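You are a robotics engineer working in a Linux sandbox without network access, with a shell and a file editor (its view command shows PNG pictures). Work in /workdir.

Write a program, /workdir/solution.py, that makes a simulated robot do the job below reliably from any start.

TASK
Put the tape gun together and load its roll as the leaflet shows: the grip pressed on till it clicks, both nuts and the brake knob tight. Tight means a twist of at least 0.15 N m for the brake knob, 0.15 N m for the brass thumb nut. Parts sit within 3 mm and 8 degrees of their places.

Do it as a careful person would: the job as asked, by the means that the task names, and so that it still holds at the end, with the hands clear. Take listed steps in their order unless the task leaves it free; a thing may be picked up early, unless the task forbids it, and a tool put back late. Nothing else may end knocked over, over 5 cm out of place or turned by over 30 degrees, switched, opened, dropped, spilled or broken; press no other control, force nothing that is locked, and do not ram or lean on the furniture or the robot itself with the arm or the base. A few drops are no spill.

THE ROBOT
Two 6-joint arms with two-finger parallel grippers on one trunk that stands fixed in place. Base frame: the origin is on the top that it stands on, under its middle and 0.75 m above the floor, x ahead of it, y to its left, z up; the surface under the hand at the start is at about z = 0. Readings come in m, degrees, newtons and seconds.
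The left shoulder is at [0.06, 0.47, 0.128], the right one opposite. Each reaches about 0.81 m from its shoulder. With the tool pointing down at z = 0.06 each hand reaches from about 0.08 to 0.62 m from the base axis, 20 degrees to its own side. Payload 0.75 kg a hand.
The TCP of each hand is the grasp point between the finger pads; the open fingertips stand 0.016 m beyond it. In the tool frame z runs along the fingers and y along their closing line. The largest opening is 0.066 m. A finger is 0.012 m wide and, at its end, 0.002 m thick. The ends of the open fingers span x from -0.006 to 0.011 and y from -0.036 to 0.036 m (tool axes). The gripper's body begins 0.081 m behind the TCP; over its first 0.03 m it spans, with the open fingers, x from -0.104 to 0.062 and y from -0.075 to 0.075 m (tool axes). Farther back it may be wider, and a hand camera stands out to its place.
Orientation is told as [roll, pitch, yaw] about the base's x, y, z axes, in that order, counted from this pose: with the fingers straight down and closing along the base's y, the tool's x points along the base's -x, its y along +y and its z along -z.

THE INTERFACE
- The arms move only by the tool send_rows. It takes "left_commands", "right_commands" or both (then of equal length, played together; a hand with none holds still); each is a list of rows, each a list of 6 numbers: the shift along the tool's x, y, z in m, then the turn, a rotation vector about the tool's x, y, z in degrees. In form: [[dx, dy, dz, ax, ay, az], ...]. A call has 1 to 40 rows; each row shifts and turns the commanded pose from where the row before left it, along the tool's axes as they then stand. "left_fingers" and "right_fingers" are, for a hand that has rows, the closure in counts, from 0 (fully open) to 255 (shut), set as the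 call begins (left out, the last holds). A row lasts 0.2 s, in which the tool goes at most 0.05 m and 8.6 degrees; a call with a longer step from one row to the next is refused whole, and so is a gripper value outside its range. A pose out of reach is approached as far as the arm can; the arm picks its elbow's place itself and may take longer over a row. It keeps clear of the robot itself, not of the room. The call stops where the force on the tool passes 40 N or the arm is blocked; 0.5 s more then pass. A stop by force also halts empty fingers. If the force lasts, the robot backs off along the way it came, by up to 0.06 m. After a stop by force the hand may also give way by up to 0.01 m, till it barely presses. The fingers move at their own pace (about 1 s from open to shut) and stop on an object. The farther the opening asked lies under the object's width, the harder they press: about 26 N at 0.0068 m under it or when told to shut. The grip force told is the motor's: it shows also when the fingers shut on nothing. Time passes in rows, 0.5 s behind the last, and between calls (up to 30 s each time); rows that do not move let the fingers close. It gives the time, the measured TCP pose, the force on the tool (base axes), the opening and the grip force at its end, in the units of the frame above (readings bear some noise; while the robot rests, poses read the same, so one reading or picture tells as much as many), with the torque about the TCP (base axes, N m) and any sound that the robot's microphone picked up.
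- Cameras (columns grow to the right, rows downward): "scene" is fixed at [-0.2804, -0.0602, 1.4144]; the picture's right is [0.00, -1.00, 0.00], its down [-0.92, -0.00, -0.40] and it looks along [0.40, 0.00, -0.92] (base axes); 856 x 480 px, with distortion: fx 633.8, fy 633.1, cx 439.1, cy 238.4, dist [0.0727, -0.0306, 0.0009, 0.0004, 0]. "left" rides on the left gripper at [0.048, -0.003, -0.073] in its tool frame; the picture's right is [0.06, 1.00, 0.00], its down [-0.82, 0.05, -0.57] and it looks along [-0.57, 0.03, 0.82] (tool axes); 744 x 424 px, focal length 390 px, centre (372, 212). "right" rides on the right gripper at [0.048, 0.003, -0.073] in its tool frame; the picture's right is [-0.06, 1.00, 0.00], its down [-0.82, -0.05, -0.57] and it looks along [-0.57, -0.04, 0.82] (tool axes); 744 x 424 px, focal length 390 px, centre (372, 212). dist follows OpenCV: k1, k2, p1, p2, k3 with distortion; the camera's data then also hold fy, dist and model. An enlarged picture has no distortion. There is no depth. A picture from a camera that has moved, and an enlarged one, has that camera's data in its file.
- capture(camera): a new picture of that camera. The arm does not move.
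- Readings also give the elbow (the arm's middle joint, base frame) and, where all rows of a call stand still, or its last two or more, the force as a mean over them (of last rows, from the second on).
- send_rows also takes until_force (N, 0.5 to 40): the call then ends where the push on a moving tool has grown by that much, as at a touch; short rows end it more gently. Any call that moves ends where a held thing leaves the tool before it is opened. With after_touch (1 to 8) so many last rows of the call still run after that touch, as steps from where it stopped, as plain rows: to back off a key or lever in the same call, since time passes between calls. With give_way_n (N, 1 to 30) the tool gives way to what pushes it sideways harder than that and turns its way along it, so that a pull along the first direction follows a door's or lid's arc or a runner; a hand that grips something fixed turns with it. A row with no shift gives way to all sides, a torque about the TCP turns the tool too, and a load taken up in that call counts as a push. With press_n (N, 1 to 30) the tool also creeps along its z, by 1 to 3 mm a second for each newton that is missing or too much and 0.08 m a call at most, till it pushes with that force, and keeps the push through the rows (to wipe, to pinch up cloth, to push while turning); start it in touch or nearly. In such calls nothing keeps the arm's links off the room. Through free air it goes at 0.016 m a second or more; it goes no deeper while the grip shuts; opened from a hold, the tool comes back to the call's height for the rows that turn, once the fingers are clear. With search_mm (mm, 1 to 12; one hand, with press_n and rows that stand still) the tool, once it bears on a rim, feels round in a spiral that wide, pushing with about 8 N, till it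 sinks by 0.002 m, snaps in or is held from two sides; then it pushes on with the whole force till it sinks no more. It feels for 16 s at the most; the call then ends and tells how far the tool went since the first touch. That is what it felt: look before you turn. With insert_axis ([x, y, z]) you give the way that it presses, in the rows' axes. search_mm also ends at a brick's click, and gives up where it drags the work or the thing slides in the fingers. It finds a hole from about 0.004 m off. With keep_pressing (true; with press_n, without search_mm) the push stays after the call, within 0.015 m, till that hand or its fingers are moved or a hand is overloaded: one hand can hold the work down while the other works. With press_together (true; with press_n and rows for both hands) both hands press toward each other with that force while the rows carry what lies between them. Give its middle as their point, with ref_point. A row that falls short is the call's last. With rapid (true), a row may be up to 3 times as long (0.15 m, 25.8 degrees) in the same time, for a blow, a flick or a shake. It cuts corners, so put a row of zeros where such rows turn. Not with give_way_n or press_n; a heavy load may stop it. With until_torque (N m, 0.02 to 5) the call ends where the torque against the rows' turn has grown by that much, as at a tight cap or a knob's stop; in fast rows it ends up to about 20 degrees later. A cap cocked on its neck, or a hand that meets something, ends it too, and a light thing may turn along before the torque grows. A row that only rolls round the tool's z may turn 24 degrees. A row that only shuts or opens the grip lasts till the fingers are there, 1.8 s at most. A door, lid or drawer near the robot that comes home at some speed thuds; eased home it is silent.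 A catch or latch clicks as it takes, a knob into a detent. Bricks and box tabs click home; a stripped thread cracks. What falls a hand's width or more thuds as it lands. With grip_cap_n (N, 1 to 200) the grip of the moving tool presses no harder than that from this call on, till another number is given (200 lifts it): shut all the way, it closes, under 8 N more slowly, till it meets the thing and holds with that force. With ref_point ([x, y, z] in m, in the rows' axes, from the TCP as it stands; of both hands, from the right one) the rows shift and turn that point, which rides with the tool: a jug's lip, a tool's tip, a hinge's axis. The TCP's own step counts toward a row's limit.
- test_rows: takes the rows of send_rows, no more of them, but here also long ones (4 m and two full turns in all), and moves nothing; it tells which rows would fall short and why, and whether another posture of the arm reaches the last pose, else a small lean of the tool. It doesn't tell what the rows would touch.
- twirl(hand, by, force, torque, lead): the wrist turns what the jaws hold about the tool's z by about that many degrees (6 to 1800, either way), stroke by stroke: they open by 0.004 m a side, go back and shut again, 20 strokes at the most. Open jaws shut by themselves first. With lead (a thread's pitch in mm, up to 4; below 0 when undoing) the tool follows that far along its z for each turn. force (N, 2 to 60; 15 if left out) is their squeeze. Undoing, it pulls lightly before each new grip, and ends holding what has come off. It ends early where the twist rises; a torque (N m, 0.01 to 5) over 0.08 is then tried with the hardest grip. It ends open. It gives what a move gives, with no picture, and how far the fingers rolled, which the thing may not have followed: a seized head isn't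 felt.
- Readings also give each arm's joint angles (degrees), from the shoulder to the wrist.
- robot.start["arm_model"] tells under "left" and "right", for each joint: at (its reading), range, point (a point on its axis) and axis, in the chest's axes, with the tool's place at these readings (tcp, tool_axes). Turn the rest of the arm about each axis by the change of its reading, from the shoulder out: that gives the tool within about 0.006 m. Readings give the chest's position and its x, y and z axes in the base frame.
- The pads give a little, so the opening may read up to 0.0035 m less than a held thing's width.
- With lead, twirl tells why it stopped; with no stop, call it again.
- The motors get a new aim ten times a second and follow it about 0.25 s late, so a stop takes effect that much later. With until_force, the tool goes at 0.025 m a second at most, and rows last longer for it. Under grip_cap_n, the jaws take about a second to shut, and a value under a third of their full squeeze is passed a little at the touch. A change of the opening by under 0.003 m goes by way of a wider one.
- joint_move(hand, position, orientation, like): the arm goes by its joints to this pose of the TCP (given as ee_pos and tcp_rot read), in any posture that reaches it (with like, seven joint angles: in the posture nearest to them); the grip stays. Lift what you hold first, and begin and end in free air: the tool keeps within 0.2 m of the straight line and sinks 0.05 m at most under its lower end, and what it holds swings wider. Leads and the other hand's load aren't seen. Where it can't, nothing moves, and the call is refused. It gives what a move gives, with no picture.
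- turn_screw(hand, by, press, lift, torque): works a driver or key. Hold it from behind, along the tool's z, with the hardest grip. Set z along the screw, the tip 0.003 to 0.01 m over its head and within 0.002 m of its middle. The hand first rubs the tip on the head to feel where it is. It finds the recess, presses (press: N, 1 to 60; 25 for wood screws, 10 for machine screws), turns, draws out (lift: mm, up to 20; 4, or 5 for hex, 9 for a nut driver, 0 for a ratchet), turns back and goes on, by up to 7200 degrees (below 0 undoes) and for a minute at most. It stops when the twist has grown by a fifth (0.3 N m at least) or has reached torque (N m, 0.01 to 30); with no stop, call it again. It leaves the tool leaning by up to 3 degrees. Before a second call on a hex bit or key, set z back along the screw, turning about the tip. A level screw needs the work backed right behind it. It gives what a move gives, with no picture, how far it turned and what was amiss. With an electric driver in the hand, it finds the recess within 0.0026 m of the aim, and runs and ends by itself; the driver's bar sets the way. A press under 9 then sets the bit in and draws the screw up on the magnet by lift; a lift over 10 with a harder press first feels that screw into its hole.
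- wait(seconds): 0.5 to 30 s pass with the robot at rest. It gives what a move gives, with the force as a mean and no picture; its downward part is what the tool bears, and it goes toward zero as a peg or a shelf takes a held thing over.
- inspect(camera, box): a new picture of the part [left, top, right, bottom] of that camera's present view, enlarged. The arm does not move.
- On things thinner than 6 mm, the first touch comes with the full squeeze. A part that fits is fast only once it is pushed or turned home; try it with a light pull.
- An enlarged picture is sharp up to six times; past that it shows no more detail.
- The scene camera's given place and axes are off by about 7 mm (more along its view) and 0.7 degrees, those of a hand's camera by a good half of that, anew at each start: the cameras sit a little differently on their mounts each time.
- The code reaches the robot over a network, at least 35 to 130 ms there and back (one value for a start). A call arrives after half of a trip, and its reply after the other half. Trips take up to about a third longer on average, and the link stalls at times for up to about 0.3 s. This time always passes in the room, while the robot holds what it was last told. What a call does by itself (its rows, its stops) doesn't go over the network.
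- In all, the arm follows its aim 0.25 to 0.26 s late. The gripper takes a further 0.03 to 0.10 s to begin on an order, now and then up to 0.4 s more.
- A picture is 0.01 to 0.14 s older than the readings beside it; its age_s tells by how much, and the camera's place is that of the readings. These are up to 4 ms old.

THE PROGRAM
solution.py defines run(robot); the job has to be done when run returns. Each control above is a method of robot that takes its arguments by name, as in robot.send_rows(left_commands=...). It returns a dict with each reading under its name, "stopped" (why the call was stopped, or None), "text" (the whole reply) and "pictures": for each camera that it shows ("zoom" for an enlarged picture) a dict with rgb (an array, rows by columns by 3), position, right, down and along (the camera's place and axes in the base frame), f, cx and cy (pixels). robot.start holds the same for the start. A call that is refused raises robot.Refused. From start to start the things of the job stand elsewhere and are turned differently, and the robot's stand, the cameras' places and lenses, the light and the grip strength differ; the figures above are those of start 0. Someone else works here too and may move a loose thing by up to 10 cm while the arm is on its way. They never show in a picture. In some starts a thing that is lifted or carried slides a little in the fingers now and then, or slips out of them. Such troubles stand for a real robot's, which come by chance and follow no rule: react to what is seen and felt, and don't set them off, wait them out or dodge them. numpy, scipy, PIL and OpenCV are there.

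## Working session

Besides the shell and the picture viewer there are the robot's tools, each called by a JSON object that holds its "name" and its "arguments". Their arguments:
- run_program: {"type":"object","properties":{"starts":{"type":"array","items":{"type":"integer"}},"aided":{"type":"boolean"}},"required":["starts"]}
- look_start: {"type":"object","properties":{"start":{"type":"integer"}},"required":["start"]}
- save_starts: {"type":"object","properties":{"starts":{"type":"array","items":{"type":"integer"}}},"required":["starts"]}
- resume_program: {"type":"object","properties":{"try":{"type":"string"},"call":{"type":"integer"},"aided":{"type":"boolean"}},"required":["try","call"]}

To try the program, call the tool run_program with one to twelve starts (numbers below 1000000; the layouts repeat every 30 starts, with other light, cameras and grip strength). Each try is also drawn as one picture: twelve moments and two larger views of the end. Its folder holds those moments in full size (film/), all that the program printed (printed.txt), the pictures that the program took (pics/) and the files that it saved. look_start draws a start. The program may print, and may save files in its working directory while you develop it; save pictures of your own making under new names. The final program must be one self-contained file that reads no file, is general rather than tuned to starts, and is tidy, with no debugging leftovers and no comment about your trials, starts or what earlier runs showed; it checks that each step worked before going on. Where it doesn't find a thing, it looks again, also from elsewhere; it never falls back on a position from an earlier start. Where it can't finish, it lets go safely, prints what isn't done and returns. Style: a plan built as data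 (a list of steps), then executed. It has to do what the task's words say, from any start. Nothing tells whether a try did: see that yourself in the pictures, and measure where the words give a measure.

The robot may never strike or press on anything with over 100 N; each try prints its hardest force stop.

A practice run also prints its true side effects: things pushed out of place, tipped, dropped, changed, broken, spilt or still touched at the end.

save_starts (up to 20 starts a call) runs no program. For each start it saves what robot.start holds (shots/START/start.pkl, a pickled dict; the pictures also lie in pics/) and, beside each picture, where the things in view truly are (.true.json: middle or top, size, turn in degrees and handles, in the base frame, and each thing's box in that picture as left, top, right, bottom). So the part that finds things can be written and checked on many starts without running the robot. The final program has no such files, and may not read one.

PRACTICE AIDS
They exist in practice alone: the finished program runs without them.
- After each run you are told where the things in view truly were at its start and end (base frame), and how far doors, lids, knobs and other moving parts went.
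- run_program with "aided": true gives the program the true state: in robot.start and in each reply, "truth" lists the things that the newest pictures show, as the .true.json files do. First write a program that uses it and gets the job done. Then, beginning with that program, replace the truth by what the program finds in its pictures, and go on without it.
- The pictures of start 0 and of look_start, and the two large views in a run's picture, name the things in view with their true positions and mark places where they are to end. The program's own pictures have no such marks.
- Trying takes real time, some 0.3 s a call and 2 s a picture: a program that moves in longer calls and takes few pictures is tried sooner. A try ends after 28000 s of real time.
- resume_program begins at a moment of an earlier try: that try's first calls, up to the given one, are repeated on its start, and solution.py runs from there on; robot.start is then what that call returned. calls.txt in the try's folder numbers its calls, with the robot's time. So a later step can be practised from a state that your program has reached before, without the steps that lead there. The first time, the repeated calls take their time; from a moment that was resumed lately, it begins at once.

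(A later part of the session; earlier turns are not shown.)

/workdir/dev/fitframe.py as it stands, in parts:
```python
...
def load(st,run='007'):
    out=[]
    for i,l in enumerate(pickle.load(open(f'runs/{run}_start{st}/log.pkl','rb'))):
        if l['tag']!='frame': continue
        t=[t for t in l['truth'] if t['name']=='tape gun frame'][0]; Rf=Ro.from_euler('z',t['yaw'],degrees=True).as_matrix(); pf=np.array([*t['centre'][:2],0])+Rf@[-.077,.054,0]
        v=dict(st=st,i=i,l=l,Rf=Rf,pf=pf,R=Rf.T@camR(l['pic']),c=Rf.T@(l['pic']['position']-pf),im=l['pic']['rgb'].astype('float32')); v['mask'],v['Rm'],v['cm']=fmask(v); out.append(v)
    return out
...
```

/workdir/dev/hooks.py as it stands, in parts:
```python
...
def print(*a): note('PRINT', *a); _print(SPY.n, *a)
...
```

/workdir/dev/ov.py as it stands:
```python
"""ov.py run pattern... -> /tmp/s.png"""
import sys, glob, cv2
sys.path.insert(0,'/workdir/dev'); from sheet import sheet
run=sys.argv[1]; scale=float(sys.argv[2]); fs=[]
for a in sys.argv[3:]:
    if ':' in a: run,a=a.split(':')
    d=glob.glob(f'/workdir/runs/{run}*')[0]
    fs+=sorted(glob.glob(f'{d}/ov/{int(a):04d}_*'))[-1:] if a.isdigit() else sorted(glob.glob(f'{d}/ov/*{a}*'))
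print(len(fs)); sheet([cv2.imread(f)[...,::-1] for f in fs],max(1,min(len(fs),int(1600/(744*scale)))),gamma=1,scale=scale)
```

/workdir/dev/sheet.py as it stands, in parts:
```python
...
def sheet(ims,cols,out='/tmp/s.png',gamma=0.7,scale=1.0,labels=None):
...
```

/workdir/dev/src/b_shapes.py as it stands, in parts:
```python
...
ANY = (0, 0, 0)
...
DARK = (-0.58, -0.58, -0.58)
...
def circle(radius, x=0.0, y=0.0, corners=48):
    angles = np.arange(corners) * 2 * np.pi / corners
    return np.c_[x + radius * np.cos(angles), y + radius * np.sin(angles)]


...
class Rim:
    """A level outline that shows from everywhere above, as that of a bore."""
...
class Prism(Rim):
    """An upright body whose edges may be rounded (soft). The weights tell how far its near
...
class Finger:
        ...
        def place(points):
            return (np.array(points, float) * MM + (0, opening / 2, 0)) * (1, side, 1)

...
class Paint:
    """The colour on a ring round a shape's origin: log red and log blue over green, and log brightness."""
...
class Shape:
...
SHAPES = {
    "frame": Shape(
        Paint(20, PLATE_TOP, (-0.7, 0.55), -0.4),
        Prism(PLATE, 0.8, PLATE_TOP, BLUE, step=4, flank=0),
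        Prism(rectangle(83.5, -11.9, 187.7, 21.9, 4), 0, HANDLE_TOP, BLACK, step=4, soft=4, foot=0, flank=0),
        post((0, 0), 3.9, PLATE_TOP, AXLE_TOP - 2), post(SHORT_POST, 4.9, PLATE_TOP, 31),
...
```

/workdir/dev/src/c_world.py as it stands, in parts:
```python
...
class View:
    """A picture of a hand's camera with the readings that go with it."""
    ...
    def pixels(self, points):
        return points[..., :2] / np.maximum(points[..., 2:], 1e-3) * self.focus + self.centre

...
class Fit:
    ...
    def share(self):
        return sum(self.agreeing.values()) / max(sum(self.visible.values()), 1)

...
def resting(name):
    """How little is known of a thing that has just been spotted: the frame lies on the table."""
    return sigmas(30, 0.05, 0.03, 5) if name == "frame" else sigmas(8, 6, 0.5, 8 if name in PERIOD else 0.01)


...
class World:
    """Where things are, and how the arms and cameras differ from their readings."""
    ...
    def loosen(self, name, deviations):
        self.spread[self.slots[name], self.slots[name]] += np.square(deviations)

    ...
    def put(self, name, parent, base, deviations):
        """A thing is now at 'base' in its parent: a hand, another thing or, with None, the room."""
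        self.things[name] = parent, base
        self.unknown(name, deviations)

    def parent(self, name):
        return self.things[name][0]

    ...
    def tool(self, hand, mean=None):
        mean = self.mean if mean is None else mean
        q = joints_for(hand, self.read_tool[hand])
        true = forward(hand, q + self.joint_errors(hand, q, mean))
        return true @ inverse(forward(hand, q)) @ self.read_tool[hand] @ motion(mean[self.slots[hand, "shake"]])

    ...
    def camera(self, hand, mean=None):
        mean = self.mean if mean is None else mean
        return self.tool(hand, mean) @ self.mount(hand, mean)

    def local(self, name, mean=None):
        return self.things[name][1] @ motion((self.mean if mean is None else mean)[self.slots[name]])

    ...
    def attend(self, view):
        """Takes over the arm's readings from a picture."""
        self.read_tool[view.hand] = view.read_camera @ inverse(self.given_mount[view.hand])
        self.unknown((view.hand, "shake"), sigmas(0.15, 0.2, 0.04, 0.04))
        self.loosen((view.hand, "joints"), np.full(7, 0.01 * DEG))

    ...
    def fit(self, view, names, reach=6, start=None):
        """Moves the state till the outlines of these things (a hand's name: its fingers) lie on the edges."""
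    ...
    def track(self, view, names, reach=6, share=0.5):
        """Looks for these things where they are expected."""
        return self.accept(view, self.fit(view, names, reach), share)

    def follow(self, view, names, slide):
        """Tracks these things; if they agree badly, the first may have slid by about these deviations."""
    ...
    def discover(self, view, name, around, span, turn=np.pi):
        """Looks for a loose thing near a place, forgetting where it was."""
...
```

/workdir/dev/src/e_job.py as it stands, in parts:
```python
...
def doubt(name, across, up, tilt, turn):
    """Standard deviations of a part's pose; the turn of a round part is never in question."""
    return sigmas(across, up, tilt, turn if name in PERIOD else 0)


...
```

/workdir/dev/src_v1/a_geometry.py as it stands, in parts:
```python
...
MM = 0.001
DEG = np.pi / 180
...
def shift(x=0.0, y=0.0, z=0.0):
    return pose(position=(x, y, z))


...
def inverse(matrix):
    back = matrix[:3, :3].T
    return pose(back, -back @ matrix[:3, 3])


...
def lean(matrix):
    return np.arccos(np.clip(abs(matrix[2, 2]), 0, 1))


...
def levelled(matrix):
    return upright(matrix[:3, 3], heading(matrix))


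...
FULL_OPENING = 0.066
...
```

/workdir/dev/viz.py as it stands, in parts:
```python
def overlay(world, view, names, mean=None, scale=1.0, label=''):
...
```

```bash
cd /workdir/runs; nproc; for s in 1 5 15 24; do ls -l --time-style=full-iso 017_start$s/state_0.pkl 017_start$s/state_10.pkl 017_start$s/state_19.pkl 017_start$s/log.txt 017_start$s/film.png | awk '{print $7,$9}'; done; ls -l --time-style=full-iso 018_start24/ov 018_start24/*.* | awk '{print $7,$9}'; ps aux --sort=-%cpu | head -5; cat 017_start24/pics/006_right.json | head -c 600
```

```text
2
00:00:00.000000000 017_start1/film.png
20:12:39.149193537 017_start1/log.txt
18:54:43.870073165 017_start1/state_0.pkl
19:10:24.104153273 017_start1/state_10.pkl
19:43:45.213890637 017_start1/state_19.pkl
00:00:00.000000000 017_start5/film.png
19:55:33.565150279 017_start5/log.txt
18:54:44.973511784 017_start5/state_0.pkl
19:07:34.632985897 017_start5/state_10.pkl
19:43:36.885016290 017_start5/state_19.pkl
00:00:00.000000000 017_start15/film.png
20:08:49.809183863 017_start15/log.txt
18:54:43.747972558 017_start15/state_0.pkl
19:07:50.689589202 017_start15/state_10.pkl
19:43:11.756556496 017_start15/state_19.pkl
00:00:00.000000000 017_start24/film.png
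20:15:32.848025052 017_start24/log.txt
18:54:43.221888232 017_start24/state_0.pkl
19:12:14.276714284 017_start24/state_10.pkl
19:45:49.466756669 017_start24/state_19.pkl
00:00:00.000000000 018_start24/calls.txt
00:00:00.000000000 018_start24/film.png
20:45:44.903405654 018_start24/log.txt
20:45:44.903405654 018_start24/printed.txt
20:22:43.402286128 018_start24/solution.py
 
 
 
20:42:38.665269437 0440_track.jpg
20:42:44.015871973 0445_track.jpg
20:44:11.707644595 0477_track.jpg
20:44:39.607238061 0493_track.jpg
USER       PID %CPU %MEM    VSZ   RSS TTY      STAT START   TIME COMMAND
root         1  0.2  0.3  65376 13428 ?        S<Ll 15:36   0:53 /process_api --firecracker-init --addr 0.0.0.0:2024 --max-ws-buffer-size 32768 --block-local-connections --log-vsock-port 5002 --control-vsock-port 5001 --listen-vsock-port 2024 --tcp-readiness-only --auth-required
root      1586  0.2  0.0      0     0 ?        I    16:25   0:42 [kdamond.0]
root      3432  0.0  0.0      0     0 ?        I    19:02   0:02 [kworker/1:0-events]
{"position": [0.1573, -0.0086, 0.304], "right": [0.055, 0.9975, 0.0446], "down": [0.926, -0.0677, 0.3714], "along": [0.3735, 0.0209, -0.9274], "f": 390.2, "cx": 372.0, "cy": 212.0, "age_s": 0.077}
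```

```bash
cd /workdir; free -m; python3 dev/ov.py 017_start24 1 0068 0071 ; ls runs/017_start24/ov | sed -n 20,50p | tr '\n' ' '; cat dev/viz.py dev/core.py dev/fitshape.py
```

```text
               total        used        free      shared  buff/cache   available
Mem:            3984         257        3801          13          98        3727
Swap:              0           0           0
2
0017_find_wiper.jpg 0020_track.jpg 0022_track.jpg 0024_track.jpg 0026_track.jpg 0028_track.jpg 0030_track.jpg 0032_find_disc.jpg 0032_find_hub.jpg 0032_find_roll.jpg 0032_find_washer.jpg 0035_find_grip.jpg 0037_track.jpg 0043_track.jpg 0047_track.jpg 0049_track.jpg 0052_track.jpg 0068_track.jpg 0071_track.jpg 0089_track.jpg 0092_track.jpg 0109_track.jpg 0111_find_guideroller.jpg 0113_track.jpg 0121_track.jpg 0128_track.jpg 0130_track.jpg 0132_track.jpg 0163_track.jpg 0165_find_pressroller.jpg 0167_track.jpg def overlay(world, view, names, mean=None, scale=1.0, label=''):
    mean = world.mean if mean is None else mean
    im = (255 * np.clip(view.image / 190, 0, 1) ** 0.7).astype('uint8')
    im = cv2.resize(im, None, fx=scale, fy=scale, interpolation=cv2.INTER_CUBIC)
    back = inverse(world.camera(view.hand, mean))
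    for name in names:
        rows = world.visible_edges(view, name, mean)
        if not len(rows): continue
        _, px, n = view.project(back @ world.place(name, mean), rows)
        f = view.find_edges(px, n, rows[:, 6:9], 2.5)
        for p, e in zip(px, f):
            cv2.circle(im, tuple(((p * scale - .5) * 8).round().astype(int)), 8, (0, 255, 0) if abs(e) < 1.2 else (255, 0, 255), -1, cv2.LINE_AA, 3)
    cv2.putText(im, label, (4, im.shape[0] - 6), 0, 0.5, (255, 255, 255), 1)
    return im
import glob, pickle, json, os, sys, time
for _f in sorted(glob.glob('/workdir/dev/src/*.py')) + ['/workdir/dev/viz.py']: exec(compile(open(_f).read(), _f, 'exec'))
sys.path.insert(0, '/workdir/dev')
from sheet import sheet
np.set_printoptions(precision=2, suppress=True, linewidth=200)
def read_pose(r, h): return pose(Rotation.from_euler('xyz', r[h + '_tcp_rot'], degrees=True).as_matrix(), r[h + '_ee_pos']) @ DOWN
TRUE = {'tape gun frame': ('frame', (-77, 54)), 'red grip shell': ('grip', (0, 0)), 'white guide roller': ('guide roller', (0, 0)), 'black press roller': ('press roller', (0, 0)), 'yellow tape wiper': ('wiper', (11, 0)), 'blue side bar': ('side bar', (5, -10)), 'brass thumb nut': ('nut', (0, 0)), 'green brake washer': ('washer', (0, 0)), 'orange roll hub': ('hub', (0, 0)), 'brown tape roll': ('roll', (0, 0)), 'white retaining disc': ('disc', (0, 0)), 'brake spring': ('spring', (0, 0)), 'brake knob': ('knob', (0, 0))}
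def truth_poses(truth):
    out = {}
    for t in truth:
        if t['name'] in TRUE:
            n, o = TRUE[t['name']]
            if n == 'nut': n = 'second nut' if 'first nut' in out else 'first nut'
            out[n] = upright((*t['centre'][:2], t['foot_top_z'][0]), t['yaw'] * DEG) @ shift(o[0] * MM, o[1] * MM)
    return out
exec(open('/workdir/dev/core.py').read())
from scipy.optimize import minimize
R=pickle.load(open('/tmp/rec.pkl','rb')); LL={st:pickle.load(open(f'/workdir/runs/007_start{st}/log.pkl','rb')) for st in (17,24,9)}
TT={}
for st,L in LL.items():
    TT[st]={}
    for l in L:
        tp=truth_poses(l['truth'])
        if 'second nut' not in tp: tp.pop('first nut',None)
        TT[st].update(tp)
def fitshape(name,make,p0,maxd=.24,nv=6,z0=None,show=True,reach=3):
    V=[]
    for k,st in enumerate(LL):
        c=[(np.linalg.norm(r[5][name][:3,3]-r[4][:3,3]),r) for r in R if r[0]==st and name in r[5] and len(r[6][name])>20]
        c.sort(key=lambda x:x[0])
        for d,r in c[:nv]:
            if d<maxd:
                v=View(r[3],LL[st][r[1]]['pic'],.066); P=r[5][name].copy(); T=TT[st][name]
                P=upright((*P[:2,3],T[2,3]),heading(P)); V.append((k,v,inverse(r[4])@P))
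    n=len(p0)
    fing=[pl for f in V[0][1].fingers for pl in (f.planes,f.root)]; mount=pose(np.array([[0,1,0],[-.82,0,-.57],[-.57,0,.82]]).T,(.048,0,-.073))
    def each(x):
        S=make(*x[:n])
        for k,v,rel in V:
            o=x[n+3*k:n+3*k+3]; rel=rel@upright((o[0]*MM,o[1]*MM,0),o[2]*DEG); eye=inverse(rel)[:3,3]
            rows=S.edges(eye); rows=rows[~blocked(S.solids,eye,rows[:,:3],-.5*MM,-.3*MM)]
            pts,px,nn=v.project(rel,rows); ok=v.holds(px)&~blocked(fing,mount[:3,3],moved(mount,pts),3*MM,3*MM)
            yield v,rel,px[ok],np.nan_to_num(v.find_edges(px[ok],nn[ok],rows[ok,6:9],reach),nan=reach)
    def cost(x): 
        e=np.concatenate([e for *_,e in each(x)]); return np.mean(e**2/(e**2+.8))+1e-4*np.sum((x[:n]-p0)**2)
    x=np.r_[p0,np.zeros(9)]; c=cost(x); print(name,len(V),'start',c)
    for step in (1,.5,.25,.12):
        for rep in range(4):
            better=False
            for i in range(len(x)):
                for s in (step,-step):
                    y=x.copy(); y[i]+=s
                    try: cy=cost(y)
                    except Exception: continue
                    if cy<c: x,c,better=y,cy,True; break
            if not better: break
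    print(name,c,x[:n],x[n:]); ims=[]
    for v,rel,px,e in list(each(x))[::max(1,len(V)//6)][:6]:
        p=(px.max(0)+px.min(0))/2; k=110/np.abs(px-p).max(); im=(255*np.clip(v.image/190,0,1)**.7).astype('uint8')
        im=cv2.warpAffine(im,np.array([[k,0,125-k*(p[0]-.5)],[0,k,125-k*(p[1]-.5)]]),(250,250),flags=cv2.INTER_CUBIC)
        for q,ee in zip(px,e): cv2.circle(im,tuple((((q-p)*k+125)*8).round().astype(int)),8,(0,255,0) if abs(ee)<1 else (255,0,255),-1,cv2.LINE_AA,3)
        ims.append(im)
    return ims
```

```bash
cd /workdir; cat > dev/chk.py <<'E'
"""offline helpers: replay a picture of a run against the state saved before a step"""
exec(open('/workdir/dev/core.py').read())
def load_world(run, k):
    w = World(); vars(w).update(pickle.load(open(f'/workdir/runs/{run}/state_{k}.pkl', 'rb'))[0]); return w
def load_view(run, call, opening=FULL_OPENING):
    f = glob.glob(f'/workdir/runs/{run}/pics/{call:03d}_*.json')[0]; p = json.load(open(f)); p['rgb'] = cv2.imread(f[:-4] + 'png')[..., ::-1]
    return View(f.split('_')[-1][:-5], p, opening)
def bright(v): return (255 * np.clip(v.image / 190, 0, 1) ** 0.7).astype('uint8')
E
ls runs/017_start24/pics | sed -n 1,80p | grep png | tr '\n' ' '; cat dev/sheet.py; grep -n "spring" runs/017_start24/log.txt | sed -n 1,40p | cut -c1-170
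```

```text
000_left.png 000_right.png 000_scene.png 006_right.png 009_right.png 011_right.png 014_right.png 016_right.png 019_right.png 021_right.png 025_left.png 028_left.png 030_left.png 033_left.png 035_left.png 038_left.png 040_left.png 044_right.png 047_right.png 054_right.png 058_right.png 061_right.png 064_right.png 084_right.png 087_right.png 1001_right.png 1004_left.png 1006_left.png 1012_left.png 1020_left.png 1022_left.png 1024_left.png 1046_left.png 1049_right.png 1052_right.png 1058_right.png 1062_right.png 1074_left.png 1076_left.png 1082_left.png import numpy as np, pickle, cv2, sys
def sheet(ims,cols,out='/tmp/s.png',gamma=0.7,scale=1.0,labels=None):
    ims=[cv2.resize(np.ascontiguousarray(i),None,fx=scale,fy=scale,interpolation=cv2.INTER_AREA if scale<1 else cv2.INTER_CUBIC) if scale!=1 else i for i in ims]
    h=max(i.shape[0] for i in ims); w=max(i.shape[1] for i in ims)
    rows=-(-len(ims)//cols); S=np.zeros((rows*h,cols*w,3),'uint8')
    for k,i in enumerate(ims):
        j=(255*(i/255.)**gamma).astype('uint8')
        if labels is not None: cv2.putText(j,str(labels[k]),(4,16),0,0.55,(255,0,255),2)
        S[k//cols*h:k//cols*h+i.shape[0],k%cols*w:k%cols*w+i.shape[1]]=j
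    cv2.imwrite(out,S[...,::-1])
def grid(im,step=50,scale=1.0,gamma=0.6,box=None):
    x0,y0,x1,y1=box or (0,0,im.shape[1],im.shape[0])
    o=cv2.resize((255*(im[y0:y1,x0:x1]/255.)**gamma).astype('uint8'),None,fx=scale,fy=scale,interpolation=cv2.INTER_CUBIC)
    for x in range(-(-x0//step)*step,x1,step):
        cv2.putText(o,str(x),(int((x-x0)*scale)+2,10),0,.35,(255,0,255))
        for y in range(-(-y0//step)*step,y1,step): cv2.drawMarker(o,(int((x-x0)*scale),int((y-y0)*scale)),(0,255,0),0,5)
    for y in range(-(-y0//step)*step,y1,step): cv2.putText(o,str(y),(0,int((y-y0)*scale)-2),0,.35,(255,0,255))
    return o
39:17 43s discover right spring True 0.78/57 [205.4 -339.6 5.9] est-true [5.4 -3.6 -2.1] tilt est 0.0 true 0 yaw -91.0
847:862 1332s STEP 17 put the brake spring on
850:865 1339s discover right spring True 0.81/59 [201.4 -335.1 4.7] est-true [3.4 0.9 -3.3] tilt est 0.0 true 0 yaw -91.0
852:867 1340s track right fits 1 spring 0.79/58, right 0.93/74
853:867 1340s spring in None [201.2 -334.9 5.6] tiltxy [0. -0.1] yaw -15.0 est-true [3.2 1.1 -2.4] tilt est 0.1 true 0 yaw -91.0
857:872 1345s track right fits 1 spring 0.70/51
858:872 1345s spring in None [201.3 -334.9 5.9] tiltxy [0.1 -0.2] yaw -15.0 est-true [3.3 1.1 -2.1] tilt est 0.2 true 0 yaw -91.0
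862:881 1360s track right fits 12 spring 0.65/45
863:881 1360s spring in right [3.9 0.2 19.2] tiltxy [-0.5 -0.3] yaw 0.2 est-true [3.6 0.3 -1.6] tilt est 1.5 true 1 yaw -91.0
872:894 1382s discover left spring True 0.78/57 [169.4 -1.4 -3.7] est-true [3.4 1.6 -3.7] tilt est 0.0 true 0 yaw -85.0
874:896 1384s track left fits 2 ~spring 0.49/36, left 0.91/71
875:896 1384s spring in None [169.4 -1.4 -3.7] tiltxy [0. -0.] yaw 170.7 est-true [3.4 1.6 -3.7] tilt est 0.0 true 0 yaw -85.0
876:896 1384s PRINT put the brake spring on: the spring is not where it was
886:904 1397s discover right spring True 0.99/72 [169.2 -0.9 0.6] est-true [3.2 2.1 0.6] tilt est 0.0 true 0 yaw -85.0
889:907 1405s discover left spring True 0.82/60 [170. -1.6 -4.9] est-true [4. 1.4 -4.9] tilt est 0.0 true 0 yaw -85.0
891:909 1406s track left fits 1 spring 0.51/37, left 0.94/73
892:909 1406s spring in None [170.3 -1.6 -5.6] tiltxy [0.1 -0.1] yaw -15.0 est-true [4.3 1.4 -5.6] tilt est 0.1 true 0 yaw -85.0
896:914 1411s track left fits 1 ~spring 0.48/35
897:914 1411s spring in None [170.3 -1.6 -5.6] tiltxy [0.1 -0.1] yaw -15.0 est-true [4.3 1.4 -5.6] tilt est 0.1 true 0 yaw -85.0
898:914 1411s PRINT put the brake spring on: the spring is not where it was
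908:922 1426s discover right spring True 0.99/72 [169. -1. 0.8] est-true [3. 2. 0.8] tilt est 0.0 true 0 yaw -85.0
911:925 1434s discover left spring True 0.86/63 [169.6 -2.1 -4.4] est-true [3.6 0.9 -4.4] tilt est 0.0 true 0 yaw -85.0
913:927 1435s track left fits 1 spring 0.51/37, left 0.95/74
914:927 1435s spring in None [169.7 -1.9 -4.6] tiltxy [0.1 -0.] yaw 165.0 est-true [3.7 1.1 -4.6] tilt est 0.1 true 0 yaw -85.0
918:933 1441s track left fits 1 ~spring 0.49/36
919:933 1441s spring in None [169.7 -1.9 -4.6] tiltxy [0.1 -0.] yaw 165.0 est-true [3.7 1.1 -4.6] tilt est 0.1 true 0 yaw -85.0
920:933 1441s PRINT put the brake spring on: the spring is not where it was
930:941 1456s discover right spring True 0.99/72 [169.1 -0.8 1.4] est-true [3.1 2.2 1.4] tilt est 0.0 true 0 yaw -85.0
933:944 1463s discover left spring True 0.86/63 [169.7 -1.7 -3.8] est-true [3.7 1.3 -3.8] tilt est 0.0 true 0 yaw -85.0
935:946 1465s track left fits 1 spring 0.59/43, left 0.94/73
936:946 1465s spring in None [169.5 -1.7 -2.9] tiltxy [0. -0.1] yaw 165.0 est-true [3.5 1.3 -2.9] tilt est 0.1 true 0 yaw -85.0
940:952 1470s track left fits 1 spring 0.56/41
941:952 1470s spring in None [169.6 -1.8 -2.9] tiltxy [-0. -0.1] yaw 165.0 est-true [3.6 1.2 -2.9] tilt est 0.1 true 0 yaw -85.0
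945:960 1483s track left fits 12 spring 0.59/41
946:960 1483s spring in left [3.4 0.3 17.6] tiltxy [-2. -0.2] yaw -179.8 est-true [2.8 0.7 -1.8] tilt est 3.9 true 2 yaw -87.0
948:962 1488s track left fits 12 spring 0.77/53
949:962 1488s spring in left [3.5 0.8 18.9] tiltxy [-11.4 -3.2] yaw -179.5 est-true [2.5 2.1 -3.1] tilt est 10.8 true 1 yaw -81.0
954:964 1490s track left fits 12 spring 0.65/45
955:964 1490s spring in left [3.8 0.9 18.5] tiltxy [-11.8 -3.4] yaw -179.4 est-true [4.3 2.1 -0.1] tilt est 2.5 true 10 yaw -82.0
966:981 1513s LOWERED spring height 10.5
```

```bash
cd /workdir; python3 - <<'E'
s=open('dev/chk.py').read()
s=s.replace("    f = glob.glob(f'/workdir/runs/{run}/pics/{call:03d}_*.json')[0];","    calls = [int(l.split()[0]) for l in open(f'/workdir/runs/{run}/calls.txt') if 'capture' in l]\n    fs = sorted((f for f in glob.glob(f'/workdir/runs/{run}/pics/*.json') if '/000_' not in f and 'true' not in f), key=lambda f: int(f.split('/')[-1].split('_')[0]))\n    f = fs[calls.index(call)];")
open('dev/chk.py','w').write(s)
E
cat > /tmp/a.py <<'E'
exec(open('/workdir/dev/chk.py').read())
ims=[]
for run,call in [('017_start24',c) for c in (865,867,872,881,894,896,904,914,960,962)]:
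    v=load_view(run,call); o=cv2.imread(sorted(glob.glob(f'/workdir/runs/{run}/ov/{call:04d}_*'))[-1])[...,::-1].astype(int)
    m=((o[...,1]-o[...,0]>90)&(o[...,1]-o[...,2]>90)); ys,xs=np.nonzero(m)
    if call in (867,896): k=np.abs(xs-372)<50; xs,ys=xs[k],ys[k]
    cx,cy=int(np.median(xs)),int(np.median(ys))+8; b=bright(v)
    for im in (b,o.astype('uint8')): ims.append(cv2.warpAffine(im,np.array([[3.,0,150-3*cx],[0,3,150-3*cy]]),(300,300),flags=cv2.INTER_CUBIC))
sheet(ims[0:10:2]+ims[1:10:2]+ims[10::2]+ims[11::2],5,gamma=1)
E
python3 /tmp/a.py
```

```text
(no output)
```

View /tmp/s.png

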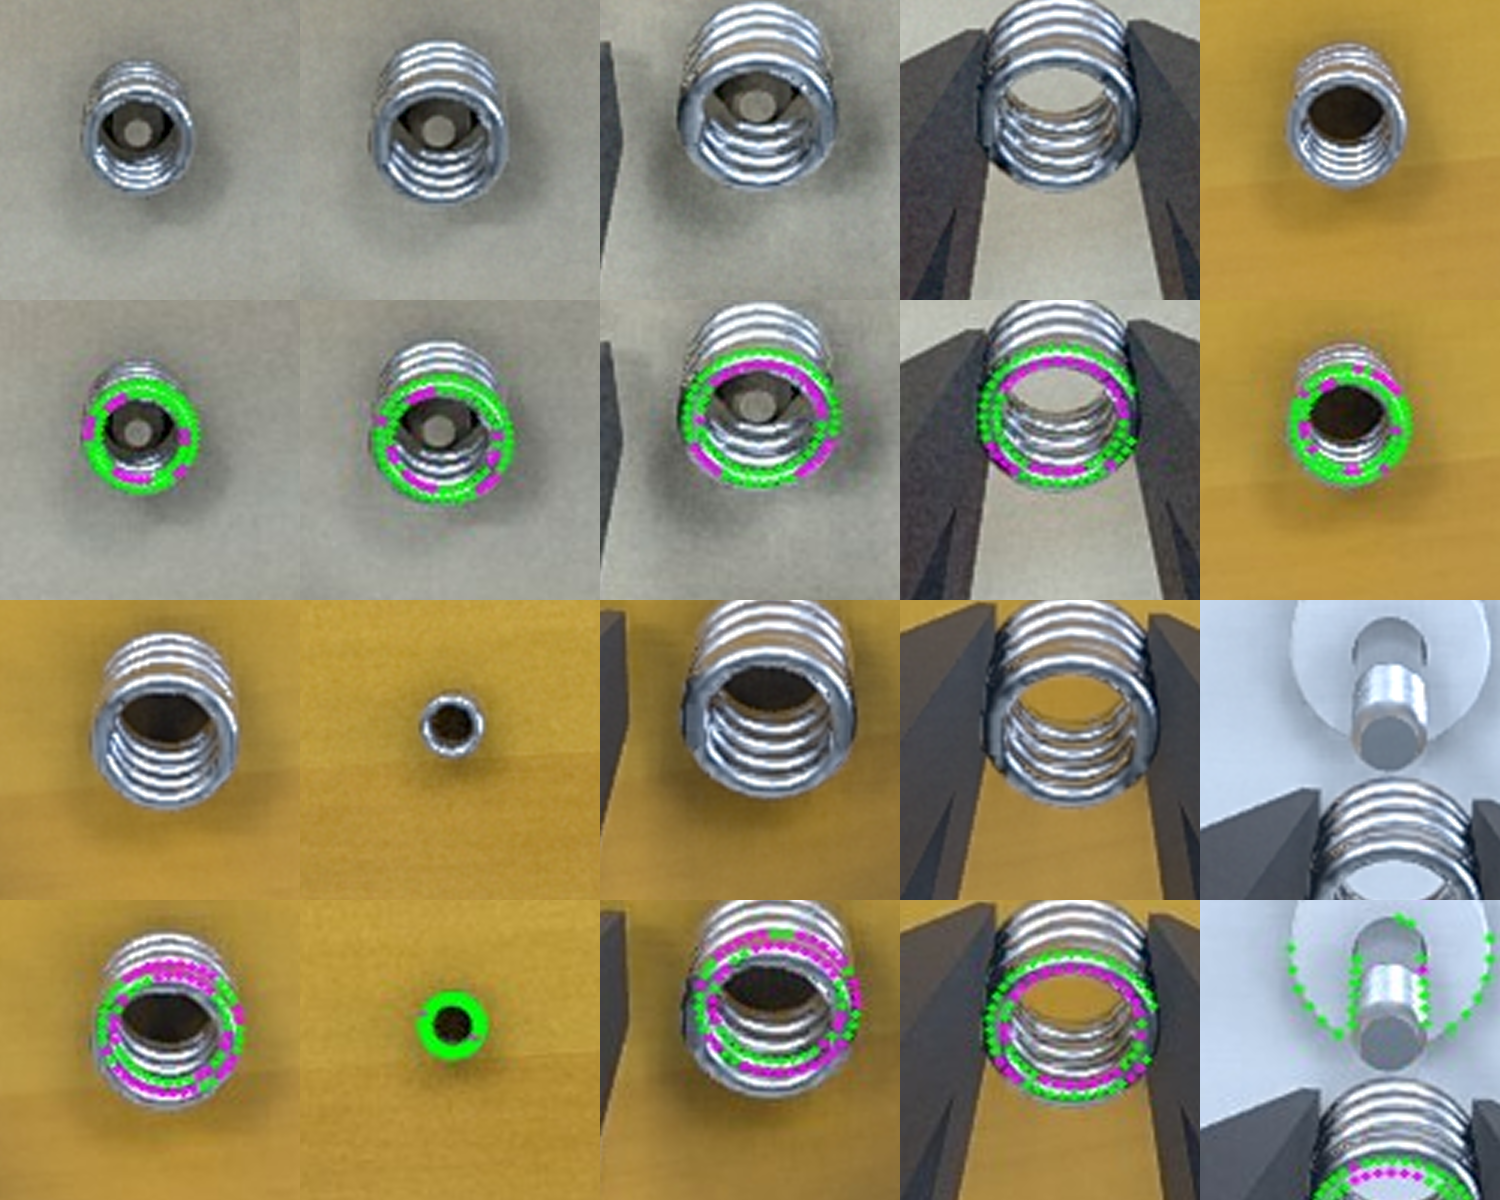

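```bash
cd /workdir; cat > /tmp/a.py <<'E'
exec(open('/workdir/dev/chk.py').read())
import re
def test(shape, show=False):
  SHAPES['spring']=shape; ims=[]; out=[]
  for run in ('017_start24','017_start1','017_start5','017_start15'):
    w=load_world(run,17); L=open(f'/workdir/runs/{run}/log.txt').read().split('STEP 17')[1].split('STEP 18')[0].split('\n'); op=.066; k=0
    for i,l in enumerate(L):
        if ' fingers ' in l: op=float(l.split('->')[1].split()[0])*MM
        if ' travel ' in l and op>.02: op=.066
        m=re.match(r'(\d+) \S+ discover (\w+) spring True \S+ \[(.*?)\] est-true \[(.*?)\]',l); m2=re.match(r'(\d+) \S+ spring in (\w+) \[(.*?)\].* est-true \[(.*?)\].*true (\d+)',l)
        if not(m or m2): continue
        m_=m or m2; call=int(m_[1]); 
        if m2 and m2[2]=='frame': continue
        v=load_view(run,call,op); w.attend(v); est=np.array(m_[3].split(),float); d=np.array(m_[4].split(),float)
        if m:
            tz=est[2]-d[2]; r=w.discover(v,'spring',shift(est[0]*MM+.003,est[1]*MM-.002,(tz+(3,-3)[k%2])*MM),.02); k+=1; tag='D'
        elif m2[2]=='None': r=w.track(v,['spring']); tag='T'
        else:
            if w.parent('spring') is None:
                loc=inverse(w.tool(v.hand))@w.place('spring'); w.put('spring',v.hand,shift(y=-loc[1,3])@loc,doubt('spring',.8,.8,1.2,2))
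            w.loosen('spring',doubt('spring',.3,.3,.5,.3)); r=w.follow(v,['spring'],doubt('spring',3,3,6,3)); tag='H'
        f=w.fit(v,['spring'],3); P=w.place('spring'); Lc=w.local('spring')
        out.append((tag,f.share(),P[2,3]/MM-tz,lean(Lc)/DEG))
        if show: print(run[9:],call,tag,bool(r),'%.2f'%f.share(),('dz %.1f'%(P[2,3]/MM-tz) if tag!='H' else str(Lc[:3,3]/MM)+' tilt %.1f'%(lean(Lc)/DEG)),end=' | ')
        p=v.pixels((inverse(w.camera(v.hand))@P@shift(z=.006))[:3,3]); ims.append(cv2.warpAffine(overlay(w,v,['spring'],scale=2),np.array([[1.,0,90-2*p[0]],[0,1,90-2*p[1]]]),(180,180)))
    if show: print()
  sheet(ims,9,gamma=1)
  for t in 'DTH': a=np.array([o[1:] for o in out if o[0]==t]); print(t,'share',a[:,0].mean().round(2),a[:,0].min().round(2),'dz',a[:,1].mean().round(1),a[:,1].std().round(1),'lean',a[:,2].max().round(1),end='; ')
  print()
test(Shape(Paint(5.8, 11.5, (0, 0), 0.45), Prism(circle(7), 0, 12, step=1, soft=1.1, flank=0.5), Rim(circle(4.8), 11, ANY, step=1, weight=.5)),True)
E
python3 /tmp/a.py
```

```text
24 865 D True 0.83 dz -15.1 | 24 867 T True 0.68 dz -15.6 | 24 872 T True 0.76 dz -16.0 | 24 881 H True 0.72 [-3.42  0.62 81.65] tilt 3.0 | 24 894 D True 0.82 dz -20.8 | 24 896 T False 0.63 dz -20.8 | 24 904 D True 0.75 dz -13.3 | 24 907 D True 0.89 dz -21.1 | 24 909 T True 0.75 dz -21.8 | 24 914 T True 0.55 dz -22.2 | 24 922 D False 0.60 dz -22.2 | 24 925 D True 0.84 dz -21.4 | 24 927 T True 0.64 dz -21.6 | 24 933 T True 0.58 dz -21.8 | 24 941 D True 0.77 dz -13.1 | 24 944 D True 0.76 dz -21.8 | 24 946 T True 0.73 dz -22.9 | 24 952 T True 0.64 dz -23.2 | 24 960 H False 0.28 [-7.82  0.   62.61] tilt 2.5 | 24 962 H True 0.76 [-8.38 -1.74 62.55] tilt 25.7 | 24 964 H False 0.00 [-8.38 -1.74 62.55] tilt 25.7 | Traceback (most recent call last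):
  File "/tmp/a.py", line 30, in <module>
    test(Shape(Paint(5.8, 11.5, (0, 0), 0.45), Prism(circle(7), 0, 12, step=1, soft=1.1, flank=0.5), Rim(circle(4.8), 11, ANY, step=1, weight=.5)),True)
    ~~~~^^^^^^^^^^^^^^^^^^^^^^^^^^^^^^^^^^^^^^^^^^^^^^^^^^^^^^^^^^^^^^^^^^^^^^^^^^^^^^^^^^^^^^^^^^^^^^^^^^^^^^^^^^^^^^^^^^^^^^^^^^^^^^^^^^^^^^^^^^^^^^^^
  File "/tmp/a.py", line 22, in test
    f=w.fit(v,['spring'],3); P=w.place('spring'); Lc=w.local('spring')
  File "/workdir/dev/src/c_world.py", line 226, in fit
    targets, slopes = [], self.sensitivities(view.hand, names, mean) @ root
                          ~~~~~~~~~~~~~~~~~~^^^^^^^^^^^^^^^^^^^^^^^^
  File "/workdir/dev/src/c_world.py", line 211, in sensitivities
    undo = [inverse(matrix) for matrix in relatives(mean)]
                                          ~~~~~~~~~^^^^^^
  File "/workdir/dev/src/c_world.py", line 204, in relatives
    return [back @ self.place(name, state) for name in names]
                   ~~~~~~~~~~^^^^^^^^^^^^^
  File "/workdir/dev/src/c_world.py", line 171, in place
    return self.place(self.parent(name), mean) @ self.local(name, mean)
                      ~~~~~~~~~~~^^^^^^
  File "/workdir/dev/src/c_world.py", line 139, in parent
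    return self.things[name][0]
           ~~~~~~~~~~~^^^^^^
KeyError: 'spring'
```

```bash
cd /workdir; cat > /tmp/b.py <<'E'
exec(open('/workdir/dev/chk.py').read())
w=load_world('017_start24',17); v=load_view('017_start24',865); print(w.place('spring')[:3,3]/MM); w.attend(v); print(w.tool('right')[:3,3]/MM, v.focus)
print(w.discover(v,'spring',levelled(w.place('spring')),.02), w.place('spring')[:3,3]/MM)
SHAPES['spring']=Shape(Paint(5.8, 11.5, (0, 0), 0.45), Prism(circle(7), 0, 12, step=1, soft=1.1, flank=0.5), Rim(circle(4.8), 11, ANY, step=1, weight=.5))
print(w.discover(v,'spring',shift(.2044,-.337,.008),.02), w.place('spring')[:3,3]/MM)
p=v.pixels((inverse(w.camera(v.hand))@w.place('spring')@shift(z=.006))[:3,3]); sheet([cv2.warpAffine(overlay(w,v,['spring'],scale=8),np.array([[1.,0,250-8*p[0]],[0,1,250-8*p[1]]]),(500,500))],1,gamma=1)
E
python3 /tmp/b.py
```

```text
[ 203.19 -336.23    5.5 ]
[ 206.9  -337.12   78.32] 390.2
True [ 201.53 -335.05    4.26]
True [ 205.   -337.29   -7.4 ]
```

View /tmp/s.png

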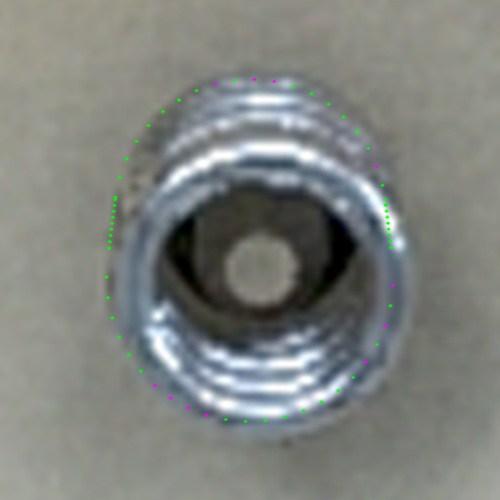

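```bash
cd /workdir; python3 - <<'E'
s=open('/tmp/a.py').read()
s=s[:s.rindex('test(Shape')].replace("        f=w.fit(v,['spring'],3)","        if 'spring' not in w.things: continue\n        f=w.fit(v,['spring'],3)").replace("w=load_world(run,17);","w=load_world(run,17); w.things.get('spring') or w.put('spring',None,shift(),resting('spring'));").replace("            if w.parent('spring') is None:","            if w.parent('spring') != v.hand:")
open('/tmp/a.py','w').write(s)
E
cat > /tmp/c.py <<'E'
exec(open('/tmp/a.py').read())
P=Paint(5.8, 11.5, (0, 0), 0.45); STEEL=(-.7,0,.7)
test(SHAPES['spring'])
test(Shape(P, Prism(circle(7), 0, 12, STEEL, step=1, soft=1.1, flank=0.5), Rim(circle(4.8), 11, DARK, step=1, weight=.5)))
test(Shape(P, Prism(circle(6.8), 0, 12, (-.5,.1,.85), step=1, soft=1.1, flank=0.5)))
test(Shape(P, Prism(circle(7), 0, 12, STEEL, step=1, soft=1.1, flank=0.5)),True)
E
python3 /tmp/c.py
```

```text
D share 0.85 0.29 dz -2.1 2.4 lean 0.0; T share 0.63 0.45 dz -3.4 2.0 lean 0.2; H share 0.65 0.23 dz 37.8 43.2 lean 44.0; 
D share 0.92 0.77 dz -9.0 2.1 lean 0.3; T share 0.86 0.58 dz -6.1 1.3 lean 0.5; H share 0.36 0.0 dz 40.3 44.8 lean 26.9; 
D share 0.86 0.77 dz -9.6 3.9 lean 0.2; T share 0.63 0.22 dz -9.5 5.0 lean 0.5; H share 0.47 0.1 dz 36.6 46.5 lean 27.8; 
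24 865 D True 0.77 dz -11.6 | 24 867 T True 0.75 dz -8.0 | 24 872 T True 0.74 dz -6.4 | 24 881 H False 0.09 [-1.33  0.   69.99] tilt 1.3 | 24 894 D True 0.93 dz -7.4 | 24 896 T True 0.93 dz -6.1 | 24 904 D True 0.83 dz -9.7 | 24 907 D True 0.89 dz -7.3 | 24 909 T True 0.91 dz -6.1 | 24 914 T True 0.92 dz -5.3 | 24 922 D True 1.00 dz -10.4 | 24 925 D True 0.93 dz -8.3 | 24 927 T True 0.92 dz -6.2 | 24 933 T True 0.92 dz -5.5 | 24 941 D True 1.00 dz -11.4 | 24 944 D True 0.92 dz -7.9 | 24 946 T True 0.94 dz -6.8 | 24 952 T True 0.90 dz -6.0 | 24 960 H True 0.85 [-8.05  1.37 39.8 ] tilt 23.0 | 24 962 H True 0.49 [-9.51  2.86 37.71] tilt 18.2 | 24 964 H True 0.82 [-8.83  1.77 31.15] tilt 17.3 | 
1 810 D True 1.00 dz -12.0 | 1 812 D True 0.89 dz -12.1 | 1 814 T True 0.80 dz -9.4 | 1 820 T True 0.58 dz -8.1 | 1 825 H False 0.10 [-5.04  0.   66.25] tilt 2.0 | 1 839 D True 0.92 dz -6.2 | 1 841 T True 0.88 dz -5.2 | 1 846 T True 0.95 dz -4.4 | 1 855 D True 0.98 dz -10.9 | 1 858 D True 0.85 dz -6.0 | 1 860 T True 0.93 dz -5.0 | 1 866 T True 0.88 dz -4.6 | 1 871 H True 0.79 [-9.41  0.11 43.9 ] tilt 21.2 | 1 873 H False 0.27 [-9.41  0.11 43.9 ] tilt 21.2 | 1 875 H False 0.33 [-9.41  0.11 43.9 ] tilt 21.2 | 
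5 798 D True 0.84 dz -10.7 | 5 800 T True 0.74 dz -8.0 | 5 805 T True 0.69 dz -6.7 | 5 809 H False 0.09 [-4.    0.   67.06] tilt 1.8 | 5 822 D True 0.95 dz -5.8 | 5 824 T True 0.93 dz -5.0 | 5 829 T True 0.89 dz -4.3 | 5 838 H False 0.10 [-1.12  0.   44.76] tilt 2.7 | 5 840 H False 0.00 [-1.12  0.   44.76] tilt 2.7 | 5 842 H False 0.03 [-1.12  0.   44.76] tilt 2.7 | 
15 784 D True 1.00 dz -8.6 | 15 786 D True 0.88 dz -9.0 | 15 788 T True 0.89 dz -7.2 | 15 793 T True 0.77 dz -6.1 | 15 799 H False 0.09 [-4.17  0.   67.48] tilt 1.5 | 15 812 D True 0.92 dz -6.7 | 15 814 T True 0.89 dz -5.7 | 15 819 T True 0.95 dz -5.2 | 15 825 H True 0.84 [-7.56  0.23 40.83] tilt 21.7 | 15 827 H False 0.30 [-7.56  0.23 40.83] tilt 21.7 | 15 829 H True 0.62 [-12.36  -0.68  55.82] tilt 17.9 | 
D share 0.92 0.77 dz -9.0 2.1 lean 0.3; T share 0.86 0.58 dz -6.1 1.3 lean 0.5; H share 0.36 0.0 dz 41.2 45.5 lean 23.0; 
```

```bash
cd /workdir; awk '$1>=872 && $1<=881' runs/017_start24/log.txt | grep fingers; sed -i "s|loc=inverse(w.tool(v.hand))@w.place('spring'); w.put('spring',v.hand,shift(y=-loc\[1,3\])@loc,|w.put('spring',v.hand,inverse(PARTS['spring'].hold.tool()),|" /tmp/a.py; cat > /tmp/c.py <<'E'
exec(open('/tmp/a.py').read())
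P=Paint(5.8, 11.5, (0, 0), 0.45); STEEL=(-.7,0,.7)
for r,b,t,inner in ((6.6,0,12,0),(6.6,0,12,4.6),(6.7,.4,11.6,0),(6.7,.4,11.6,4.7),(6.7,.4,11.6,5)):
    print(r,b,t,inner); test(Shape(P, Prism(circle(r), b, t, STEEL, step=1, soft=1.1, flank=0.5), *([Rim(circle(inner), 11, DARK, step=1, weight=.5)] if inner else [])))
test(Shape(P, Prism(circle(6.7), .4, 11.6, STEEL, step=1, soft=1.1, flank=0.5),Rim(circle(4.7), 11, DARK, step=1, weight=.5)),True)
E
python3 /tmp/c.py
```

```text
879 1359s fingers 0.0 -> 12.3 32.7
6.6 0 12 0
D share 0.93 0.75 dz -1.7 1.8 lean 0.2; T share 0.88 0.73 dz -0.8 1.2 lean 0.5; H share 0.79 0.31 dz 72.2 39.9 lean 16.1; 
6.6 0 12 4.6
D share 0.93 0.75 dz -1.7 1.8 lean 0.2; T share 0.88 0.73 dz -0.8 1.2 lean 0.5; H share 0.79 0.31 dz 72.2 39.9 lean 16.1; 
6.7 0.4 11.6 0
D share 0.92 0.75 dz -2.4 2.1 lean 0.2; T share 0.85 0.68 dz -0.8 1.3 lean 0.5; H share 0.8 0.25 dz 72.6 39.9 lean 17.1; 
6.7 0.4 11.6 4.7
D share 0.92 0.75 dz -2.4 2.1 lean 0.2; T share 0.85 0.68 dz -0.8 1.3 lean 0.5; H share 0.8 0.25 dz 72.6 39.9 lean 17.1; 
6.7 0.4 11.6 5
D share 0.92 0.75 dz -2.4 2.1 lean 0.2; T share 0.85 0.68 dz -0.8 1.3 lean 0.5; H share 0.8 0.25 dz 72.6 39.9 lean 17.1; 
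24 865 D True 0.75 dz -5.5 | 24 867 T True 0.80 dz -2.9 | 24 872 T True 0.76 dz -1.7 | 24 881 H True 0.86 [ 3.87  0.09 18.18] tilt 0.6 | 24 894 D True 0.94 dz -1.3 | 24 896 T True 0.91 dz -0.6 | 24 904 D True 0.96 dz -3.5 | 24 907 D True 0.89 dz -0.7 | 24 909 T True 0.87 dz -0.5 | 24 914 T True 0.87 dz -0.3 | 24 922 D True 1.00 dz -3.1 | 24 925 D True 0.94 dz -1.7 | 24 927 T True 0.90 dz -0.6 | 24 933 T True 0.92 dz -0.6 | 24 941 D True 1.00 dz -3.6 | 24 944 D True 0.92 dz -1.3 | 24 946 T True 0.90 dz -1.0 | 24 952 T True 0.85 dz -0.8 | 24 960 H True 1.00 [ 3.21  0.13 16.6 ] tilt 1.3 | 24 962 H True 0.80 [ 1.59 -0.51 17.95] tilt 5.5 | 24 964 H True 0.86 [ 0.35  0.74 19.  ] tilt 6.5 | 
1 810 D True 1.00 dz -5.7 | 1 812 D True 0.88 dz -5.4 | 1 814 T True 0.80 dz -3.7 | 1 820 T True 0.68 dz -2.9 | 1 825 H True 0.97 [ 2.04 -0.03 17.16] tilt 1.5 | 1 839 D True 0.90 dz 0.5 | 1 841 T True 0.86 dz 0.6 | 1 846 T True 0.93 dz 0.9 | 1 855 D True 1.00 dz -4.3 | 1 858 D True 0.84 dz 0.8 | 1 860 T True 0.93 dz 0.9 | 1 866 T True 0.86 dz 0.9 | 1 871 H True 0.97 [ 2.58  0.13 17.42] tilt 1.0 | 1 873 H True 0.50 [ 0.64  0.46 16.25] tilt 2.8 | 1 875 H True 0.69 [ 0.38  0.32 18.64] tilt 7.7 | 
5 798 D True 0.83 dz -4.1 | 5 800 T True 0.73 dz -2.3 | 5 805 T True 0.70 dz -1.5 | 5 809 H True 1.00 [ 2.43  0.07 18.73] tilt 0.1 | 5 822 D True 0.94 dz 0.3 | 5 824 T True 0.91 dz 0.6 | 5 829 T True 0.83 dz 0.8 | 5 838 H True 1.00 [ 2.8   0.15 16.69] tilt 1.2 | 5 840 H True 0.60 [ 2.67  0.17 16.36] tilt 0.9 | 5 842 H True 0.66 [ 2.49  0.16 16.52] tilt 0.2 | 
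15 784 D True 1.00 dz -2.1 | 15 786 D True 0.86 dz -2.3 | 15 788 T True 0.89 dz -1.6 | 15 793 T True 0.75 dz -1.1 | 15 799 H True 0.90 [ 3.57  0.04 17.98] tilt 0.6 | 15 812 D True 0.90 dz -0.2 | 15 814 T True 0.89 dz -0.1 | 15 819 T True 0.93 dz -0.2 | 15 825 H True 0.97 [ 3.56  0.14 16.57] tilt 1.4 | 15 827 H False 0.25 [ 3.56  0.14 16.57] tilt 1.4 | 15 829 H True 0.85 [-0.9   0.5  18.64] tilt 17.1 | 
D share 0.92 0.75 dz -2.4 2.1 lean 0.2; T share 0.85 0.68 dz -0.8 1.3 lean 0.5; H share 0.8 0.25 dz 72.6 39.9 lean 17.1; 
```

```bash
cd /workdir; python3 - <<'E'
s=open('/tmp/a.py').read()
s=s.replace("out.append((tag,f.share(),P[2,3]/MM-tz,lean(Lc)/DEG))","out.append((tag,f.share(),P[2,3]/MM-tz if tag!='H' else Lc[0,3]/MM,lean(Lc)/DEG))")
open('/tmp/a.py','w').write(s)
E
cat > /tmp/c.py <<'E'
exec(open('/tmp/a.py').read())
P=Paint(5.8, 11.5, (0, 0), 0.45)
for tint in ((-.7,0,.7),(-.8,-.15,.55),(-.85,-.25,.45)):
  for inner,it in ((0,0),(4.7,DARK),(4.7,ANY),(4.7,(.7,0,-.7))):
    print(tint,inner,it); test(Shape(P, Prism(circle(6.6), .2, 11.8, tint, step=1, soft=1.1, flank=0.5), *([Rim(circle(inner), 11.6, it, step=1, weight=.5)] if inner else [])))
E
python3 /tmp/c.py
```

```text
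(-0.7, 0, 0.7) 0 0
D share 0.92 0.71 dz -1.2 1.9 lean 0.2; T share 0.87 0.72 dz -0.1 1.2 lean 0.5; H share 0.79 0.28 dz 2.4 1.2 lean 16.8; 
(-0.7, 0, 0.7) 4.7 (-0.58, -0.58, -0.58)
D share 0.9 0.77 dz -0.3 1.6 lean 0.2; T share 0.84 0.73 dz 0.3 1.1 lean 0.5; H share 0.71 0.38 dz 2.2 1.9 lean 16.8; 
(-0.7, 0, 0.7) 4.7 (0, 0, 0)
D share 0.91 0.78 dz -0.5 1.6 lean 0.3; T share 0.86 0.74 dz 0.2 1.2 lean 0.5; H share 0.8 0.53 dz 1.2 2.9 lean 19.2; 
(-0.7, 0, 0.7) 4.7 (0.7, 0, -0.7)
D share 0.72 0.0 dz -1.8 2.9 lean 0.3; T share 0.7 0.0 dz -0.6 2.7 lean 0.5; H share 0.65 0.2 dz 2.2 2.6 lean 13.5; 
(-0.8, -0.15, 0.55) 0 0
D share 0.78 0.0 dz -1.5 5.9 lean 0.2; T share 0.68 0.0 dz -3.5 4.6 lean 0.4; H share 0.95 0.89 dz 2.8 1.3 lean 23.5; 
(-0.8, -0.15, 0.55) 4.7 (-0.58, -0.58, -0.58)
D share 0.59 0.0 dz 0.7 13.9 lean 0.6; T share 0.49 0.0 dz -2.2 12.4 lean 0.6; H share 0.83 0.66 dz 3.6 1.0 lean 13.4; 
(-0.8, -0.15, 0.55) 4.7 (0, 0, 0)
D share 0.75 0.0 dz -1.3 5.8 lean 0.3; T share 0.69 0.0 dz -2.6 4.5 lean 0.6; H share 0.84 0.72 dz 3.6 1.3 lean 20.5; 
(-0.8, -0.15, 0.55) 4.7 (0.7, 0, -0.7)
D share 0.59 0.0 dz -2.0 5.5 lean 0.3; T share 0.54 0.0 dz -3.3 4.5 lean 0.4; H share 0.8 0.57 dz 3.1 2.3 lean 13.5; 
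(-0.85, -0.25, 0.45) 0 0
D share 0.58 0.0 dz -4.8 13.6 lean 0.8; T share 0.46 0.0 dz -2.2 16.4 lean 0.8; H share 0.92 0.81 dz 1.1 2.1 lean 22.7; 
(-0.85, -0.25, 0.45) 4.7 (-0.58, -0.58, -0.58)
D share 0.51 0.0 dz -0.6 18.3 lean 1.2; T share 0.38 0.0 dz 1.9 22.4 lean 1.2; H share 0.8 0.71 dz 2.1 1.5 lean 22.5; 
(-0.85, -0.25, 0.45) 4.7 (0, 0, 0)
D share 0.56 0.0 dz -2.9 13.2 lean 0.3; T share 0.5 0.0 dz -1.6 16.3 lean 0.5; H share 0.85 0.73 dz 1.8 1.9 lean 22.2; 
(-0.85, -0.25, 0.45) 4.7 (0.7, 0, -0.7)
D share 0.52 0.0 dz -6.1 3.3 lean 0.3; T share 0.46 0.0 dz -6.5 3.9 lean 0.3; H share 0.77 0.6 dz 1.3 2.2 lean 23.3; 
```

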